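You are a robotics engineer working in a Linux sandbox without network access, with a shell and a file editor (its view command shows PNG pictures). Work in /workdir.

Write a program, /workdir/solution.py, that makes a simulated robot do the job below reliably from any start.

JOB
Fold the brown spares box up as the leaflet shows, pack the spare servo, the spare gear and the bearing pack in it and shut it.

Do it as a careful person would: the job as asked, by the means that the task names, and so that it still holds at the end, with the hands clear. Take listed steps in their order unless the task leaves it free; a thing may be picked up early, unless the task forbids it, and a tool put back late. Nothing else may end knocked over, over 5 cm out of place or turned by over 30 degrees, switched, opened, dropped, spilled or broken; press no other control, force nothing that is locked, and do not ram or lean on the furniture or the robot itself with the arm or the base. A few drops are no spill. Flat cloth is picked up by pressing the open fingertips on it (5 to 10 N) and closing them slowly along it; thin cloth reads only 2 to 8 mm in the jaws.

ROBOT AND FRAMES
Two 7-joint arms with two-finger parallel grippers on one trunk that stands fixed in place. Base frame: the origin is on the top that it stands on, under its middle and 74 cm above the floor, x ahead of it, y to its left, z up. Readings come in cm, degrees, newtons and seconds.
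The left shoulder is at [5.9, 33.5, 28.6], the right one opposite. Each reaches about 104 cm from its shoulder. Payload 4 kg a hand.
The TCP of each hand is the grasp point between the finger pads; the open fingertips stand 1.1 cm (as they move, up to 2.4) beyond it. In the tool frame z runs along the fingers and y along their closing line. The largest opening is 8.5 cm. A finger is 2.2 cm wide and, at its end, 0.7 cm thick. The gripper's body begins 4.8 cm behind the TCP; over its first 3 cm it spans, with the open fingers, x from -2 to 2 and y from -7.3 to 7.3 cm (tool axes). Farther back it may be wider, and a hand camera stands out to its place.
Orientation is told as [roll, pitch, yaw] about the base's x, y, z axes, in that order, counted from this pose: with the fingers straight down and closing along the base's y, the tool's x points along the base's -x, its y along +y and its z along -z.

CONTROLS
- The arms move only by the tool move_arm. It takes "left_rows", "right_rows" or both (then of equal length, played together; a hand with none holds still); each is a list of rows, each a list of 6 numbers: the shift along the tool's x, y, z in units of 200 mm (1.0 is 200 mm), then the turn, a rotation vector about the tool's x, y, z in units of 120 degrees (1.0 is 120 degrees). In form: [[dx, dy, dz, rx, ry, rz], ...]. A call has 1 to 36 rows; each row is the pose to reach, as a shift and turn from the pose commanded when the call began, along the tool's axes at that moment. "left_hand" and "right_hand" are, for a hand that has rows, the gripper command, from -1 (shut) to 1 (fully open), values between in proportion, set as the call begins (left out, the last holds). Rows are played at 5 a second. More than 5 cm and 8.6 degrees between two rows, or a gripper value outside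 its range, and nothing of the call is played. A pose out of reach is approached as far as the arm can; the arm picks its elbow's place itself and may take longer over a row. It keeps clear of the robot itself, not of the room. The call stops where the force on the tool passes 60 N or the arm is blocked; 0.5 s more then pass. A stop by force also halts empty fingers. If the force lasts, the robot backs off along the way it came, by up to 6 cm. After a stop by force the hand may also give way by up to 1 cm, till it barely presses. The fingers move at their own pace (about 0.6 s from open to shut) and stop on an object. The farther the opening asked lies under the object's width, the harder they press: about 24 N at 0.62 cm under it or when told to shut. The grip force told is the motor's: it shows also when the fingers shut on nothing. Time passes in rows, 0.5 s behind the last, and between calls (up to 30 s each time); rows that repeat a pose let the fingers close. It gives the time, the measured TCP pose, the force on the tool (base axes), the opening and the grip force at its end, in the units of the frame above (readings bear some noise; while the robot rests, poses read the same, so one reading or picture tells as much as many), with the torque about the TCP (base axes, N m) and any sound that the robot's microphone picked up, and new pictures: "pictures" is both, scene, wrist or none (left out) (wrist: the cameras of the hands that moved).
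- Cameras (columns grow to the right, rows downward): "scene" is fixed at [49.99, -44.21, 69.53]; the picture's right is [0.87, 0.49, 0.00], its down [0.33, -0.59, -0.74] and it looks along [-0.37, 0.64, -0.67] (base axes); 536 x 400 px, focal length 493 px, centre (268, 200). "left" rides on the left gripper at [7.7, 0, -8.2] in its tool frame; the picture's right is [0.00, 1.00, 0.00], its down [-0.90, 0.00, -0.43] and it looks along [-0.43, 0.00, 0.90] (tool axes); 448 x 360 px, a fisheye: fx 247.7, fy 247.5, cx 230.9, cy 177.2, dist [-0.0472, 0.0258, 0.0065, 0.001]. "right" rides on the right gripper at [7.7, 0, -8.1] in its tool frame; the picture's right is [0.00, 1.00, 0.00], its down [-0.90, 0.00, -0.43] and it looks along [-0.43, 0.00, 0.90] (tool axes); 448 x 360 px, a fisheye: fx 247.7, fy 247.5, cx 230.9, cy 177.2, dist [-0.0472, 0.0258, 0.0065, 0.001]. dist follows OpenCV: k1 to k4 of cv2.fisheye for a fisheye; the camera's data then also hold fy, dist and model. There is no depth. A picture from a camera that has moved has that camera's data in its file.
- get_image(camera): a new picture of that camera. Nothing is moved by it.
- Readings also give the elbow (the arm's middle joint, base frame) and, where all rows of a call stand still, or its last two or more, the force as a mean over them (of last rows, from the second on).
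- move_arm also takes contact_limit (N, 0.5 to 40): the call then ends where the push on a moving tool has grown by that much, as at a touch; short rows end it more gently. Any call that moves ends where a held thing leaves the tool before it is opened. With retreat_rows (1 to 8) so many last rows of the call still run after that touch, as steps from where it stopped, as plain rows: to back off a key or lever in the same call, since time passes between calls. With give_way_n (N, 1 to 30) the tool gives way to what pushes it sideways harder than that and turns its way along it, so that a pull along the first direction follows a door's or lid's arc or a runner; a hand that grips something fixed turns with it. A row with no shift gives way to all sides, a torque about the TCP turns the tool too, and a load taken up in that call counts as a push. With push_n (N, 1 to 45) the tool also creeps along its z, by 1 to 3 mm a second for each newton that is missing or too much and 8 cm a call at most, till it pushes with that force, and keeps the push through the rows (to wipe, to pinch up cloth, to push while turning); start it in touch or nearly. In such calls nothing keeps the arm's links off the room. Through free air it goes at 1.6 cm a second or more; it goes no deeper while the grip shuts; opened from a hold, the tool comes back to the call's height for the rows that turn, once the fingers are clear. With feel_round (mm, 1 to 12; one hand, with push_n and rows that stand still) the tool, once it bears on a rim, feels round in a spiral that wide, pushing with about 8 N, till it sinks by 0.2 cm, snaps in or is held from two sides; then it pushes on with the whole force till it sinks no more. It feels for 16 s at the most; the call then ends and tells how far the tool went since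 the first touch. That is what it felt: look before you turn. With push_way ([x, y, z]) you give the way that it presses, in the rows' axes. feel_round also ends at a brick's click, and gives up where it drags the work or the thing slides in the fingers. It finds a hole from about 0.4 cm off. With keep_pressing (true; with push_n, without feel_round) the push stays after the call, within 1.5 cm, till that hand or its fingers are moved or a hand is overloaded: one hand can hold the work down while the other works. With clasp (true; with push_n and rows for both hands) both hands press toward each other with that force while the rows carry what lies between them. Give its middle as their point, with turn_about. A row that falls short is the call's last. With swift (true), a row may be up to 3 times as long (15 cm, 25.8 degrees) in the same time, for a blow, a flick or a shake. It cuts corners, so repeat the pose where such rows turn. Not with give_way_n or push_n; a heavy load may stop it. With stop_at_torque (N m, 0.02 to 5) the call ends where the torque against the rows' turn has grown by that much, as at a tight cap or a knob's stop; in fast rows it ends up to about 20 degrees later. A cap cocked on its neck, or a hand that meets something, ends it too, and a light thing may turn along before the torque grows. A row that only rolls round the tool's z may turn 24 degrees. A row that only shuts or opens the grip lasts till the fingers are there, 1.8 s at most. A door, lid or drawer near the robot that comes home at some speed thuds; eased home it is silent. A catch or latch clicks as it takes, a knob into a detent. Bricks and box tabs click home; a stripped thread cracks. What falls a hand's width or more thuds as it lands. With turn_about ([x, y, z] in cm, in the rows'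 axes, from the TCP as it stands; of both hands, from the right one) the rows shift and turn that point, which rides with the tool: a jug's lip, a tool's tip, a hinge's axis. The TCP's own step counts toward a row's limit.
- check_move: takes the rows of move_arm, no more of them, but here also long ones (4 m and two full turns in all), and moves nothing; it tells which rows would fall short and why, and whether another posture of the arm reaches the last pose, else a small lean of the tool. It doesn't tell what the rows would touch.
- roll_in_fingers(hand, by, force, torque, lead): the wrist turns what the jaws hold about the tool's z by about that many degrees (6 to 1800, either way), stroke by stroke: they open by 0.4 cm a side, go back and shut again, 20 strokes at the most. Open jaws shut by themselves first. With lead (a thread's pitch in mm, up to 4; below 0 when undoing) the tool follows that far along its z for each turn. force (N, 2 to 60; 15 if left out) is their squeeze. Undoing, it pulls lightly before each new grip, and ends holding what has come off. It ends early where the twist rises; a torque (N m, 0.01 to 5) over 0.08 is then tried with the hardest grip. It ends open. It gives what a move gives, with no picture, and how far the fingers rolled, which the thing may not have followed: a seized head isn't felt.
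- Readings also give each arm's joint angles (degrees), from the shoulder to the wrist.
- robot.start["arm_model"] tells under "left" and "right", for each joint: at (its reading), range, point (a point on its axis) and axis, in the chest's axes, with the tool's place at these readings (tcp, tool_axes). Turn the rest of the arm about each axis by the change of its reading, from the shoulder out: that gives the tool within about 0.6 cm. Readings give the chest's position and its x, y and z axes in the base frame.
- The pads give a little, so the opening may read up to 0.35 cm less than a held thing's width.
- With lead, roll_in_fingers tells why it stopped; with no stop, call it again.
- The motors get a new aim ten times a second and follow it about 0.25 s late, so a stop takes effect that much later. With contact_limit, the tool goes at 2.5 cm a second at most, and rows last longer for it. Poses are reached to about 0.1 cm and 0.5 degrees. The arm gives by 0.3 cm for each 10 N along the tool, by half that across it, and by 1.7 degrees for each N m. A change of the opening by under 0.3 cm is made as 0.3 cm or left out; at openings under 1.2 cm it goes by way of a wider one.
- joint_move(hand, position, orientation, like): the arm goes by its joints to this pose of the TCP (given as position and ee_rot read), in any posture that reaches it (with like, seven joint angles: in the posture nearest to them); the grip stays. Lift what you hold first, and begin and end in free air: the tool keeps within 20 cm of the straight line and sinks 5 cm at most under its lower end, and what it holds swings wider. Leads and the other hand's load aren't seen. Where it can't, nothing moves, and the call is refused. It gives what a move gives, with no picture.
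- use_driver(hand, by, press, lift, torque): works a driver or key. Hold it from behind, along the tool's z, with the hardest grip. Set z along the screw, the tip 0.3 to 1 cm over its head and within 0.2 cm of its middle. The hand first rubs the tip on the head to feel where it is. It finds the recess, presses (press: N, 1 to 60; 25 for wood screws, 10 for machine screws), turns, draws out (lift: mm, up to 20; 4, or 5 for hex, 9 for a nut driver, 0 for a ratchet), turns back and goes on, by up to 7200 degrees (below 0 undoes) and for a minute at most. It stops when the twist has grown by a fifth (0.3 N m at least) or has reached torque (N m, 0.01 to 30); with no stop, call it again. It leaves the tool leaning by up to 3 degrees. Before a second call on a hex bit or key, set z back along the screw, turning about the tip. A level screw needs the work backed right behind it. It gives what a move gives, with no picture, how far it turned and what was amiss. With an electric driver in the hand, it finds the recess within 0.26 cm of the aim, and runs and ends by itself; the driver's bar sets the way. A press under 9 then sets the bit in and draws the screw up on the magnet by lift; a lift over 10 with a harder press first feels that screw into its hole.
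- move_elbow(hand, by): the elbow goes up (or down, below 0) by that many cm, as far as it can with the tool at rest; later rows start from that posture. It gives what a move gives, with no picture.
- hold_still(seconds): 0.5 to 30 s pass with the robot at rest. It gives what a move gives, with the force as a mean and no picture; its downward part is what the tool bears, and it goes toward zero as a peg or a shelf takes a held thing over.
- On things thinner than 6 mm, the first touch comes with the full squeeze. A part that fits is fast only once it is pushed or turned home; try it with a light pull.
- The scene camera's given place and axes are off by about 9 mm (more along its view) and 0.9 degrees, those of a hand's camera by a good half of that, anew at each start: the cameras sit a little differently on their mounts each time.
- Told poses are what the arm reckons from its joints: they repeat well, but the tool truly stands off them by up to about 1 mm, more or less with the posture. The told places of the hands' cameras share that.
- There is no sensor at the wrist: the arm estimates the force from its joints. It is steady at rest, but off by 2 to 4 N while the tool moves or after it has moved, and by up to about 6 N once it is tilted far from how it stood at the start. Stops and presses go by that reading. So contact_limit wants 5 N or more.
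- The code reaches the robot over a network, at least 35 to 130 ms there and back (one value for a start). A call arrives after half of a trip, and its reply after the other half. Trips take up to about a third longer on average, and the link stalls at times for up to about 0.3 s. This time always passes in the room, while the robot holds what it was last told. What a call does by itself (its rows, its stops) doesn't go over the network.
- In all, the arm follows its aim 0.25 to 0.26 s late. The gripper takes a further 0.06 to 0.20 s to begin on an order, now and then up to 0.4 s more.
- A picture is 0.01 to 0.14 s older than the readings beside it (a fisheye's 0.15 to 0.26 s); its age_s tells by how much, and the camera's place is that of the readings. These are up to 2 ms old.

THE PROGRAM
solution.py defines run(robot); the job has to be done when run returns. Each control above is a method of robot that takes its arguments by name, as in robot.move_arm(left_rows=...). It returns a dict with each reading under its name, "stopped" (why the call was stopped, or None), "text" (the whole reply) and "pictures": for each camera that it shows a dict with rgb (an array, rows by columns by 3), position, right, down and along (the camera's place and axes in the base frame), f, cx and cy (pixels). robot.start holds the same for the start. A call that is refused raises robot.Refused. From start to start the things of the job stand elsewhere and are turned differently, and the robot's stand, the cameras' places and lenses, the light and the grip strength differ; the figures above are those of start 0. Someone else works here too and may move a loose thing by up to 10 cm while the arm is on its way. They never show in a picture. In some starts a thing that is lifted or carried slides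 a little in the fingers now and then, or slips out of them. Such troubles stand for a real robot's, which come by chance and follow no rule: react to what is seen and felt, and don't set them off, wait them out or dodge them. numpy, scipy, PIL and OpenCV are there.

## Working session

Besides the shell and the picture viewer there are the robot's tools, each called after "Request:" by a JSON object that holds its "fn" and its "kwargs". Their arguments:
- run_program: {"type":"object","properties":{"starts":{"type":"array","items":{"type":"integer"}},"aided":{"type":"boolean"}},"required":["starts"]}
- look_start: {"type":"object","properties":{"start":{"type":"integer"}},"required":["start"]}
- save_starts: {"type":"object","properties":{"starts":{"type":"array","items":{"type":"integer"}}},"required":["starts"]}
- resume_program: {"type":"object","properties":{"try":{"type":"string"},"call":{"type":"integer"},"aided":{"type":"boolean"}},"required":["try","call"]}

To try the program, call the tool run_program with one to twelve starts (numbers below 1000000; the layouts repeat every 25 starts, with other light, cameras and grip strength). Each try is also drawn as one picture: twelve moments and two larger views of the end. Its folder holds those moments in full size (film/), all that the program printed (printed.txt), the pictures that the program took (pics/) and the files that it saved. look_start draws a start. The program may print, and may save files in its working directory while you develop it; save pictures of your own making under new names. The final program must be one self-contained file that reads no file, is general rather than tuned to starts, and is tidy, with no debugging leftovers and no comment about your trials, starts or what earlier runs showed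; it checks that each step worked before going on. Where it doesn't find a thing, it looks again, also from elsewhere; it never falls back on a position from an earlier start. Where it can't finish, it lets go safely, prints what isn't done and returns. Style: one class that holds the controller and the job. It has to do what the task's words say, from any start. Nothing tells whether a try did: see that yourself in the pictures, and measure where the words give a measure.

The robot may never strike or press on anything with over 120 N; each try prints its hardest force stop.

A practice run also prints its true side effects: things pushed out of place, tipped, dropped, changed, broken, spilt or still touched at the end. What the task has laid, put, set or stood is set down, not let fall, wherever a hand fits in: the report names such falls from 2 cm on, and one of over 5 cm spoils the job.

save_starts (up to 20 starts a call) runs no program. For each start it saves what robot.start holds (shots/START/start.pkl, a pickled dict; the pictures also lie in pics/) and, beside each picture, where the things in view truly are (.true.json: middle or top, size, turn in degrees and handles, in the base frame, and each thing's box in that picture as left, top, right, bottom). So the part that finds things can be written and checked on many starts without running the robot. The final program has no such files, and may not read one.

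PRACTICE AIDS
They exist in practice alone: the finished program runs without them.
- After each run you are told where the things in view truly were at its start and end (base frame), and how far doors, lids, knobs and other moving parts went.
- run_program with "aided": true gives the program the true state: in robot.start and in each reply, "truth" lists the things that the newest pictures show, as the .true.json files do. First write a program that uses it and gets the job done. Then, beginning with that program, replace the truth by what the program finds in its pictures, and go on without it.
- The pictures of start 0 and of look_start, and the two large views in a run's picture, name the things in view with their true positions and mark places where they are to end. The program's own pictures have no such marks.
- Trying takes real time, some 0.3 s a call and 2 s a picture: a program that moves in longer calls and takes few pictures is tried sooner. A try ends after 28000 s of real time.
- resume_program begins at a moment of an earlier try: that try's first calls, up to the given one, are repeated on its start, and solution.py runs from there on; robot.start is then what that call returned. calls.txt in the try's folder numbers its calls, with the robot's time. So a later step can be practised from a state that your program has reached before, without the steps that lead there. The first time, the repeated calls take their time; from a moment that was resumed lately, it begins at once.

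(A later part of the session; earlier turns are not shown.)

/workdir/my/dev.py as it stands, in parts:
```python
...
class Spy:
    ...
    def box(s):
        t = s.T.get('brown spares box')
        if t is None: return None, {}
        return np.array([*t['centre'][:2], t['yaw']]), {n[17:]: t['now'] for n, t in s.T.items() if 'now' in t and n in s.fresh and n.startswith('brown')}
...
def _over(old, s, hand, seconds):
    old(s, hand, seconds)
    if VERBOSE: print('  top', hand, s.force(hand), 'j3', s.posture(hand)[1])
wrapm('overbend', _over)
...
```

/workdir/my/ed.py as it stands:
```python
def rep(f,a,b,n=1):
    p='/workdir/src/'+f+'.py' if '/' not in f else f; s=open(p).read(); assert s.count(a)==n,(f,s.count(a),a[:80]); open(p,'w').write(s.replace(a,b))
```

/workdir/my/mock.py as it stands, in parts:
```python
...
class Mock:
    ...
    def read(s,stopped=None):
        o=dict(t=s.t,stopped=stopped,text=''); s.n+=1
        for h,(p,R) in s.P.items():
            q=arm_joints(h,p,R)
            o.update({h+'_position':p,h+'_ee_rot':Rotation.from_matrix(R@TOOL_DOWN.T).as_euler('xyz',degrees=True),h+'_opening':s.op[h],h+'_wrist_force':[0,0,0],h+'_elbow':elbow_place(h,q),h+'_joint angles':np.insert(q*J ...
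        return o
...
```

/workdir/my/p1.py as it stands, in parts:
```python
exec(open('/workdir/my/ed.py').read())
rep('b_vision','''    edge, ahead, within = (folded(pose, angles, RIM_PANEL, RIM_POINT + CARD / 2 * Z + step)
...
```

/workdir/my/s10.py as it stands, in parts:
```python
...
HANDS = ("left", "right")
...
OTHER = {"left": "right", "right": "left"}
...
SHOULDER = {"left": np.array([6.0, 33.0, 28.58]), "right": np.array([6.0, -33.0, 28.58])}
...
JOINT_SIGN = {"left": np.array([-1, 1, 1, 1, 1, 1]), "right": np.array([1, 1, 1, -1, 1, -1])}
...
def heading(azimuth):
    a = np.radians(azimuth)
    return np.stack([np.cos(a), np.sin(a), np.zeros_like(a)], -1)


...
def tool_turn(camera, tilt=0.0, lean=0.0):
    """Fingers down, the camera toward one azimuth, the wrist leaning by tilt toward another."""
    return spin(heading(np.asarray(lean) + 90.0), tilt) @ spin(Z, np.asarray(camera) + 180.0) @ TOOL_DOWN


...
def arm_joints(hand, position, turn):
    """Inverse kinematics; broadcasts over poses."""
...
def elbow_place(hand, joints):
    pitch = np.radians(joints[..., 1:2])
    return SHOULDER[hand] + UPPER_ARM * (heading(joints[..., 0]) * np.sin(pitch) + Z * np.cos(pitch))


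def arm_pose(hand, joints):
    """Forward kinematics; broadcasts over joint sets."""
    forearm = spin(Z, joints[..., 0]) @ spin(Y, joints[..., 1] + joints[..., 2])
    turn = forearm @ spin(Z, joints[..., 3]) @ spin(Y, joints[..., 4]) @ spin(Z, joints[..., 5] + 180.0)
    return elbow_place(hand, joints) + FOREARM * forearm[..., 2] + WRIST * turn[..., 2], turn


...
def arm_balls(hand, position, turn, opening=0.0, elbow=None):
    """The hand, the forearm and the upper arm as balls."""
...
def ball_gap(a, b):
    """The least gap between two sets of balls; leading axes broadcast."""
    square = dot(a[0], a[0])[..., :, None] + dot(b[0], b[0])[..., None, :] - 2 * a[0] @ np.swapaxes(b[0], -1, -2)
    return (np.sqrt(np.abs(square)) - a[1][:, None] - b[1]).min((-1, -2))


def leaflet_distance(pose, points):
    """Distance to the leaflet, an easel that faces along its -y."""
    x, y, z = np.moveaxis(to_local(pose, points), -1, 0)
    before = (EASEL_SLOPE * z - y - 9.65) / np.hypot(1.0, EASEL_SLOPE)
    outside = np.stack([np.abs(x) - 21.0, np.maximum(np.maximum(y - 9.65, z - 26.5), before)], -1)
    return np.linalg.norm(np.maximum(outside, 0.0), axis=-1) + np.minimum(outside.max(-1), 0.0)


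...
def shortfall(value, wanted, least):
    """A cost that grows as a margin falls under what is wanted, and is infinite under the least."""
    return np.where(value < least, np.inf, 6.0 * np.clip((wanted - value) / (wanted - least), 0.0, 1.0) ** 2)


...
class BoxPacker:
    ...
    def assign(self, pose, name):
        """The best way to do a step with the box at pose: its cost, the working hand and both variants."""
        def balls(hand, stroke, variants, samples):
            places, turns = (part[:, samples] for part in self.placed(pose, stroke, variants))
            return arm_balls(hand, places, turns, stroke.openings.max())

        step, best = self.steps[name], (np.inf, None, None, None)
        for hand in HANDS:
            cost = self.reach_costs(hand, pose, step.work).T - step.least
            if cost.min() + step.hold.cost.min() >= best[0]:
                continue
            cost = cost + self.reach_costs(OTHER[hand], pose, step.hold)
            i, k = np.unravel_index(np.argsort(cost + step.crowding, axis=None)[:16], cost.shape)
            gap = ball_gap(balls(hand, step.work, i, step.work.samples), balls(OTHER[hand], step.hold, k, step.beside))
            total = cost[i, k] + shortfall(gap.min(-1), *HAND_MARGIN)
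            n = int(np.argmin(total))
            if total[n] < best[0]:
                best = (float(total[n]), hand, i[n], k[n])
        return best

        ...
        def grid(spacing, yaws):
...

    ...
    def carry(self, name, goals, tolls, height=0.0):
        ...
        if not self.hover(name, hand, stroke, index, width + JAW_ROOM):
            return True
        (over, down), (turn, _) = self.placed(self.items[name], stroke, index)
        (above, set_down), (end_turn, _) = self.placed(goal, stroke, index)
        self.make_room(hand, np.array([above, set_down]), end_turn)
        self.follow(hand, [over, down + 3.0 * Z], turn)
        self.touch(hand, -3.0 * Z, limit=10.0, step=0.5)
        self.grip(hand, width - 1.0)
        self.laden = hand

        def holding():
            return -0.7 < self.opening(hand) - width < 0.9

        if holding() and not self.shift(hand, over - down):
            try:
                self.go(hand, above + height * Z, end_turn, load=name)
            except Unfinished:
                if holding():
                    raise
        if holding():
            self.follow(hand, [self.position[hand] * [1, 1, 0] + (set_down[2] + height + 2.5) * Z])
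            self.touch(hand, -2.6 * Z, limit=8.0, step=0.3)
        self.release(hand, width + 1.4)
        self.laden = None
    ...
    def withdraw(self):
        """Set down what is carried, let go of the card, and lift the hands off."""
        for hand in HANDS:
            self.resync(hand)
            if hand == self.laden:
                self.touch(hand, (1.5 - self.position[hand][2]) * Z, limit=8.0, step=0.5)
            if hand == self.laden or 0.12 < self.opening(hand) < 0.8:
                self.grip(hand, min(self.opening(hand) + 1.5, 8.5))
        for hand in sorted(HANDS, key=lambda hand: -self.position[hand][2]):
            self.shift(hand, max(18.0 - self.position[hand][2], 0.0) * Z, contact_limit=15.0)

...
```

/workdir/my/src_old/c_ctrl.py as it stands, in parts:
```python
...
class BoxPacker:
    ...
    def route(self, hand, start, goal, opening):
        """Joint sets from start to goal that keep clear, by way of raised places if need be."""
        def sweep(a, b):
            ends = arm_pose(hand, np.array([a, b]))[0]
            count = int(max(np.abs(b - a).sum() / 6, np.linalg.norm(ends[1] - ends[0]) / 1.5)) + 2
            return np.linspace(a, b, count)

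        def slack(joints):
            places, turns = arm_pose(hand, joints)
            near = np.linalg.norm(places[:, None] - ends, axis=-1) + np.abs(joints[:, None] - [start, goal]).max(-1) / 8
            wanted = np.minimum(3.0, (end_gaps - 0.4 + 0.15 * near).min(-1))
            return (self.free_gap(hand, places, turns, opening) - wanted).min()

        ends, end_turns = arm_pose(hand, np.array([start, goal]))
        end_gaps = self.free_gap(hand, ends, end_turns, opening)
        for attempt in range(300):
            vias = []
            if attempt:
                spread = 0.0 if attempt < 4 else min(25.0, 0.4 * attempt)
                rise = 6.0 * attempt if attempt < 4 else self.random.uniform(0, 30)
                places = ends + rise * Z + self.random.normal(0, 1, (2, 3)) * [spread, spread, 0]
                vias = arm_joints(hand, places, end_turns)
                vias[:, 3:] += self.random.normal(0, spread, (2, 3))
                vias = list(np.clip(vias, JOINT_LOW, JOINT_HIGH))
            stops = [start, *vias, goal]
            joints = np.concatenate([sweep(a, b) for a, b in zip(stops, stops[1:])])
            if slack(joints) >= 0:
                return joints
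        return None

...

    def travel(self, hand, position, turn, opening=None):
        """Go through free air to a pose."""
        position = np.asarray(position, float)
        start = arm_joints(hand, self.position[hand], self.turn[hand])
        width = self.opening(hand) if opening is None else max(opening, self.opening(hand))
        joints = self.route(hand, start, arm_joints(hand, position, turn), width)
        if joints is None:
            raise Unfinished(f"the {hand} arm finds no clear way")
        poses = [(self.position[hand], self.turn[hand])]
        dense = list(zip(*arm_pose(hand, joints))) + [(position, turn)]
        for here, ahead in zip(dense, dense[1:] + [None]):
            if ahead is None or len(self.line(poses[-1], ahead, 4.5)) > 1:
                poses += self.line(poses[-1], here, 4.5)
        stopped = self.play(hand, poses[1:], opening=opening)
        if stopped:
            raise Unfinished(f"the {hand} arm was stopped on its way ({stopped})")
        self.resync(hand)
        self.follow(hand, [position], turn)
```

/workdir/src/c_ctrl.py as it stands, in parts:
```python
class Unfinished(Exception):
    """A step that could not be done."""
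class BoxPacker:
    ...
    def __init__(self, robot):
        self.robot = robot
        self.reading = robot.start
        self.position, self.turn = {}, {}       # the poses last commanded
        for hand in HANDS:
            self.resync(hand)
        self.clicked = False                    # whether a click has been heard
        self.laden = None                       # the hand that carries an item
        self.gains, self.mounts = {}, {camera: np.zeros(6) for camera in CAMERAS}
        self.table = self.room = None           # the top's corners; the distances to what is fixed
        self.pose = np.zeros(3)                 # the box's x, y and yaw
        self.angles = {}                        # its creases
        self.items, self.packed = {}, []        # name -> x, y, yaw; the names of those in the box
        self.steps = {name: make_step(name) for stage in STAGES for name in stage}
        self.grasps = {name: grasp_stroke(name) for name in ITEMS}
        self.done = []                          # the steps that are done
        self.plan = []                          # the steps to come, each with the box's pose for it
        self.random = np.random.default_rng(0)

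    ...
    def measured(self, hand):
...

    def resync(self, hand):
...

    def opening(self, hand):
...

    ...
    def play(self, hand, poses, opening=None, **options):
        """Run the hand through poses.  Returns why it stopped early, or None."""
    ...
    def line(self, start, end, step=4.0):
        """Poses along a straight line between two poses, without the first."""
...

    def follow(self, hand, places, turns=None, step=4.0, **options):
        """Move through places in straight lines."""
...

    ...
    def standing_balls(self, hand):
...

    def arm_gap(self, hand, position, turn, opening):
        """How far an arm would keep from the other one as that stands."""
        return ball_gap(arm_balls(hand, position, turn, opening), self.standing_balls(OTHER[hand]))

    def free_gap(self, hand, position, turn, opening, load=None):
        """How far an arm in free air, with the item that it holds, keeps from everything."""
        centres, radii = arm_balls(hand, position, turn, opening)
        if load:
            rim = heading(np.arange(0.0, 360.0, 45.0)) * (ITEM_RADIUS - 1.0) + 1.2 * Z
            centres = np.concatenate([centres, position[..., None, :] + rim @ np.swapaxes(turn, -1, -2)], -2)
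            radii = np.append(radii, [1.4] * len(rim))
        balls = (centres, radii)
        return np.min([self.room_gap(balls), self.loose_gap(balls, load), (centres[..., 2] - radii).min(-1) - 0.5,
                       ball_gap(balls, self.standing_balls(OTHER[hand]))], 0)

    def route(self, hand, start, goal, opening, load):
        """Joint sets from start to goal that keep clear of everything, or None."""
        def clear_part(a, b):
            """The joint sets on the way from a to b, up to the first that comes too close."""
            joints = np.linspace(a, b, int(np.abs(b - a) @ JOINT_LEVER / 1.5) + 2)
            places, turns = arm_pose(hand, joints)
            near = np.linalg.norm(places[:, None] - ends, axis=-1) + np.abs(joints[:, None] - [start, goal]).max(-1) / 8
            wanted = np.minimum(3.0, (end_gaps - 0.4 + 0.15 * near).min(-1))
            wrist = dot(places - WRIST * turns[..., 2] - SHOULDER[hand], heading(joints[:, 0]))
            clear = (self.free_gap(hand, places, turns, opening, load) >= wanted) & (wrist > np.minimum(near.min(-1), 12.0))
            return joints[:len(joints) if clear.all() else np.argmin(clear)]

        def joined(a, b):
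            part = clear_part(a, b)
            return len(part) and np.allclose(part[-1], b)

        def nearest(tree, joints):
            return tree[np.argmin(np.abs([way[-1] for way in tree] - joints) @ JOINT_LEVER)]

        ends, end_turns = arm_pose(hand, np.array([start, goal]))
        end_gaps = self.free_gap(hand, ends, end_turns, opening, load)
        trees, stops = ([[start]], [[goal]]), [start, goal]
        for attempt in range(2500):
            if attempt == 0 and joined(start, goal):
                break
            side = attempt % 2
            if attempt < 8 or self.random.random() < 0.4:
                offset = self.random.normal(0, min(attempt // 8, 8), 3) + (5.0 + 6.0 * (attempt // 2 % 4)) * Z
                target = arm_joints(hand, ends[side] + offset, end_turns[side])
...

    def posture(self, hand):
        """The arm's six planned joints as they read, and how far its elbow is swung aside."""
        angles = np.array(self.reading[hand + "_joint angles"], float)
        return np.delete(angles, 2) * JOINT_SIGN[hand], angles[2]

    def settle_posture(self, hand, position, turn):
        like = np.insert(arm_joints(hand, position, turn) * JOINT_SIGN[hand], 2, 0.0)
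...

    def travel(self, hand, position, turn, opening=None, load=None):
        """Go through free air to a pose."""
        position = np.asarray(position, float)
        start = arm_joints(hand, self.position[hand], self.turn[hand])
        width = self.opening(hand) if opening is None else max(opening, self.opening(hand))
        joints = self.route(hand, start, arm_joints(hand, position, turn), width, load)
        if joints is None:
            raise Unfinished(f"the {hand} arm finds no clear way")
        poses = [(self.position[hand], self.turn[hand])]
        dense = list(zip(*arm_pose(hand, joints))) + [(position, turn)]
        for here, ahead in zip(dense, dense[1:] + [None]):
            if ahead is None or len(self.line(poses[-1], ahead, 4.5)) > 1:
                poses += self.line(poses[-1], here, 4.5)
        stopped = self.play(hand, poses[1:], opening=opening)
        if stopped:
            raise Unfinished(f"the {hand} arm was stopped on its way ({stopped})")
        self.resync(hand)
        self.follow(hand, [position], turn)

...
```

```bash
cd /workdir; cp -r src my/src_081; cat > /tmp/e.py <<'E'
exec(open('/workdir/my/ed.py').read())
rep('a_geom', '''def leaflet_distance(pose, points):''', '''def arms_gap(a, b):
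    """The gap between the two arms' balls; the controller keeps the thick links farther off than the hands."""
    return ball_gap(*((centres, radii + 1.0 * (radii > 4.5)) for centres, radii in (a, b)))


def leaflet_distance(pose, points):''')
rep('c_ctrl', '''        self.laden = None                       # the hand that carries an item
''', '''        self.loads = dict.fromkeys(HANDS)       # the item that each hand carries
''')
rep('c_ctrl', '''        return ball_gap(arm_balls(hand, position, turn, opening), self.standing_balls(OTHER[hand]))

    def free_gap(self, hand, position, turn, opening, load=None):
        """How far an arm in free air, with the item that it holds, keeps from everything."""
        centres, radii = arm_balls(hand, position, turn, opening)
        if load:
''', '''        return arms_gap(arm_balls(hand, position, turn, opening), self.standing_balls(OTHER[hand]))

    def free_gap(self, hand, position, turn, opening):
        """How far an arm in free air, with the item that it holds, keeps from everything."""
        centres, radii = arm_balls(hand, position, turn, opening)
        load = self.loads[hand]
        if load:
''')
rep('c_ctrl', '''                       ball_gap(balls, self.standing_balls(OTHER[hand]))], 0)

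    def route(self, hand, start, goal, opening, load):''', '''                       arms_gap(balls, self.standing_balls(OTHER[hand]))], 0)

    def route(self, hand, start, goal, opening):''')
rep('c_ctrl', 'self.free_gap(hand, places, turns, opening, load) >= wanted', 'self.free_gap(hand, places, turns, opening) >= wanted')
rep('c_ctrl', 'self.free_gap(hand, ends, end_turns, opening, load)', 'self.free_gap(hand, ends, end_turns, opening)')
rep('c_ctrl', '''    def posture(self, hand):
        """The arm's six planned joints as they read, and how far its elbow is swung aside."""
        angles = np.array(self.reading[hand + "_joint angles"], float)
        return np.delete(angles, 2) * JOINT_SIGN[hand], angles[2]

''', '''    def raise_elbow(self, hand):
        """Bring an elbow that has drifted aside back upright, where all planning has it."""
        upright = elbow_place(hand, arm_joints(hand, *self.measured(hand)))
        if np.linalg.norm(upright - self.reading[hand + "_elbow"]) > 3.0:
            self.reading = self.robot.move_elbow(hand=hand, by=15.0)

''')
s = open('/workdir/src/c_ctrl.py').read()
s = s[:s.index('    def travel(self')] + '''    def travel(self, hand, position, turn, opening=None):
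        """Go through free air to a pose."""
        width = self.opening(hand) if opening is None else max(opening, self.opening(hand))
        goal = arm_joints(hand, position, turn)
        for _ in range(3):
            joints = self.route(hand, arm_joints(hand, self.position[hand], self.turn[hand]), goal, width)
            if joints is None:
                raise Unfinished(f"the {hand} arm finds no clear way")
            poses = [(self.position[hand], self.turn[hand])]
            dense = list(zip(*arm_pose(hand, joints))) + [(position, turn)]
            for here, ahead in zip(dense, dense[1:] + [None]):
                if ahead is None or len(self.line(poses[-1], ahead, 4.5)) > 1:
                    poses += self.line(poses[-1], here, 4.5)
            stopped = self.play(hand, poses[1:], opening=opening)
            if stopped and stopped != "out of reach" and "other arm" not in stopped:
                break
            for arm in (hand, OTHER[hand]):
                self.raise_elbow(arm)
            if not stopped:
                self.resync(hand)
                self.follow(hand, [position], turn)
                return
        raise Unfinished(f"the {hand} arm was stopped on its way ({stopped})")

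    def stand_off(self, hand):
        """Take an arm up and away from the box."""
        side = np.sign(SHOULDER[hand][1])
        azimuths, reaches = (grid.ravel() for grid in np.meshgrid(side * np.arange(-40.0, 121.0, 20.0), [32.0, 42.0]))
        places = SHOULDER[hand] * [1, 1, 0] + reaches[:, None] * heading(azimuths) + 30 * Z
        turns = tool_turn(azimuths)
        away = np.linalg.norm(places[:, :2] - self.pose[:2], axis=-1)
        cost = 5.0 * shortfall(self.free_gap(hand, places, turns, 8.5), 4.0, 1.0)
        cost += 0.08 * np.abs(azimuths) - np.minimum(away, 50.0)
        self.travel(hand, places[np.argmin(cost)], turns[np.argmin(cost)])

    def park(self, hand):
        """Get an arm out of the way; where the other one hems it in, that goes first."""
        try:
            self.stand_off(hand)
        except Unfinished:
            self.stand_off(OTHER[hand])
            self.stand_off(hand)

    def make_room(self, hand, places, turns):
        """Park the other arm if it stands in the way of these poses."""
        if self.arm_gap(hand, places, turns, 8.5).min() < 5.0:
            self.park(OTHER[hand])

    def go(self, hand, position, turn, opening=None):
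        """Travel to a pose, and get the other arm out of the way if need be."""
        if self.arm_gap(hand, position, turn, self.opening(hand)) < 2.5:
            self.park(OTHER[hand])
        try:
            self.travel(hand, position, turn, opening)
        except Unfinished:
            self.park(OTHER[hand])
            self.travel(hand, position, turn, opening)
'''
open('/workdir/src/c_ctrl.py', 'w').write(s)
rep('d_plan', 'gap = ball_gap(balls(hand, step.work', 'gap = arms_gap(balls(hand, step.work')
rep('f_job', '''        self.laden = hand
''', '''        self.loads[hand] = name
''')
rep('f_job', 'self.go(hand, above + height * Z, end_turn, load=name)', 'self.go(hand, above + height * Z, end_turn)')
rep('f_job', '        self.laden = None\n', '        self.loads[hand] = None\n')
rep('g_end', '''            if hand == self.laden:''', '''            if self.loads[hand]:''')
rep('g_end', '''            if hand == self.laden or''', '''            if self.loads[hand] or''')
E
python /tmp/e.py; sed -i "s/, 'j3', s.posture(hand)\[1\])/)/" my/dev.py; grep -n "posture\|laden\|load=" src/*.py my/dev.py my/mock.py; cat my/mock.py
```

```text
src/c_ctrl.py:210:    def settle_posture(self, hand, position, turn):
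src/e_see.py:51:                self.settle_posture(hand, perch, tool_turn(azimuth_of(perch - SHOULDER[hand]) + twist))
import pickle,time,sys,glob,traceback
exec(compile(''.join(open(f).read() for f in sorted(glob.glob('src/*.py'))),'solution.py','exec'))
np.set_printoptions(suppress=True,linewidth=200,precision=0)
ITEM_OK=1; W=pickle.load(open('my/world.pkl','rb'))
class Mock:
    class Refused(Exception): pass
    def __init__(s,n):
        s.start=pickle.load(open(f'shots/{n}/start.pkl','rb')); s.P={}; s.op={h:8.5 for h in HANDS}; s.t=0; s.n=0; s.width=0.29; s.minroom=99
        for h in HANDS:
            d=(np.array(s.start[h+'_position'])-SHOULDER[h])*[1,1,0]; p=SHOULDER[h]*[1,1,0]+np.clip(np.linalg.norm(d),32,40)*unit(d)+44*Z
            s.P[h]=(p,tool_turn(azimuth_of(d)))
        s.start=s.read()
    def read(s,stopped=None):
        o=dict(t=s.t,stopped=stopped,text=''); s.n+=1
        for h,(p,R) in s.P.items():
            q=arm_joints(h,p,R)
            o.update({h+'_position':p,h+'_ee_rot':Rotation.from_matrix(R@TOOL_DOWN.T).as_euler('xyz',degrees=True),h+'_opening':s.op[h],h+'_wrist_force':[0,0,0],h+'_elbow':elbow_place(h,q),h+'_joint angles':np.insert(q*JOINT_SIGN[h],2,0)})
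        return o
    def hold_still(s,seconds): s.t+=seconds; return s.read()
    def move_arm(s,**k):
        h='left' if 'left_rows' in k else 'right'; rows=np.array(k[h+'_rows']); p,R=s.P[h]; assert 1<=len(rows)<=36
        d=np.diff(np.vstack([np.zeros(6),rows]),axis=0); assert np.linalg.norm(d[:,:3],axis=1).max()*20<=5.0
        rot=Rotation.from_rotvec(np.vstack([np.zeros(3),rows[:,3:]*120]),degrees=True); assert np.degrees((rot[:-1].inv()*rot[1:]).magnitude().max())<8.6
        if h+'_hand' in k: s.op[h]=max((k[h+'_hand']+1)*4.25,s.width)
        st=None
        if k.get('contact_limit',99)<6: rows=rows[:max(1,len(rows)*8//18)]; st='as was asked'
        P=p+20*rows[:,:3]@R.T; RR=R@rot[1:len(rows)+1].as_matrix(); q=arm_joints(h,P,RR); B=arm_balls(h,P,RR,s.op[h])
        o=OTHER[h]; g=ball_gap(B,arm_balls(o,*s.P[o],s.op[o])).min(); j=joint_room(q).min(); r=s.b.room_gap(B).min()
        if j<-1.5 or g<0.5 or r<0.3: print('   WARN',s.where,h,'joint',round(j),np.minimum(q-JOINT_LOW,JOINT_HIGH-q).min(0).argmin(),'gap',round(g,1),'room',round(r,1),[f.name for f in traceback.extract_stack()[-6:-1]])
        s.P[h]=(P[-1],RR[-1]); s.t+=0.2*len(rows)+0.6; return s.read(st)
class B(BoxPacker):
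    def survey(s):
        w=s.w; s.table=w['table']; s.room=room_distances(w['leaflet'],w['walls']); s.pose=w['pose']; s.items={k:v.copy() for k,v in w['items'].items() if np.isfinite(v).all()}; s.items['spare gear'][2]=0
    def shoot(s,c=CAMERAS): s.robot.t+=0.5; return [0]
    def views_of(s,x): return x
    def calibrate(s,v): s.robot.ncal=len(v)
    def see_items(s,v): return list(ITEMS)
    def look(s,step=None): s.angles={**s.angles,**OUTCOME.get(step,{})}
    def fold_next(s,a): s.robot.where=s.plan[0].name; return super().fold_next(a)
    def park(s,h): s.parks+=1; super().park(h)
    def tow(s,g): s.tows+=1; s.robot.where='tow'; super().tow(g)
    def route(s,hand,start,goal,opening,load):
        t=time.time(); r=super().route(hand,start,goal,opening,load)
        if r is not None and time.time()-t>2: print('   slow route',round(time.time()-t),len(r))
        if r is None:
            o=''
            for q in (start,goal):
                p,R=arm_pose(hand,q); Bl=arm_balls(hand,p,R,opening)
                o+=f' | p{p} q{q} room {s.room_gap(Bl):.1f} loose {s.loose_gap(Bl,load):.1f} other {ball_gap(Bl,s.standing_balls(OTHER[hand])):.1f}'
            print('   NOROUTE',s.robot.where,hand,load,o,'other at',s.position[OTHER[hand]],[f.name for f in traceback.extract_stack()[-6:-1]],f'{time.time()-t:.0f}s')
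            pickle.dump((hand,start,goal,opening,load,s.pose,s.angles,s.items,s.reading,s.w),open(f'my/route_{n}_{s.robot.n}.pkl','wb'))
        return r
    def choose_grasp(s,name,*a):
        c=super().choose_grasp(name,*a); s.c=c
        if c: s.robot.width=s.grasps[name].widths[c[1]]
        return c
    def carry(s,name,*a):
        s.robot.where=name; p=s.items[name]; r=super().carry(name,*a); s.robot.width=0.29
        if r: s.items[name]=s.c[2]
        s.log+=f' {name.split()[1]}{p[:2]}->'+(f'{s.c[0][0]}{s.c[2][:2]}' if r else 'NONE'); return r
for n in map(int,sys.argv[1:]):
    m=Mock(n); b=B(m); m.b=b; m.where=''; m.ncal=0; b.w=W[n]; b.parks=b.tows=0; b.log=''; t0=time.time()
    try: b.do_job(); r='ok'
    except Unfinished as e: r=f'FAIL {m.where}: {e} {[f.name for f in traceback.extract_tb(e.__traceback__)[2:]]}'
    print(n,r,f't={m.t:.0f} calls={m.n} cpu={time.time()-t0:.0f} parks={b.parks} tows={b.tows} cal={m.ncal}',b.log,flush=True)
```

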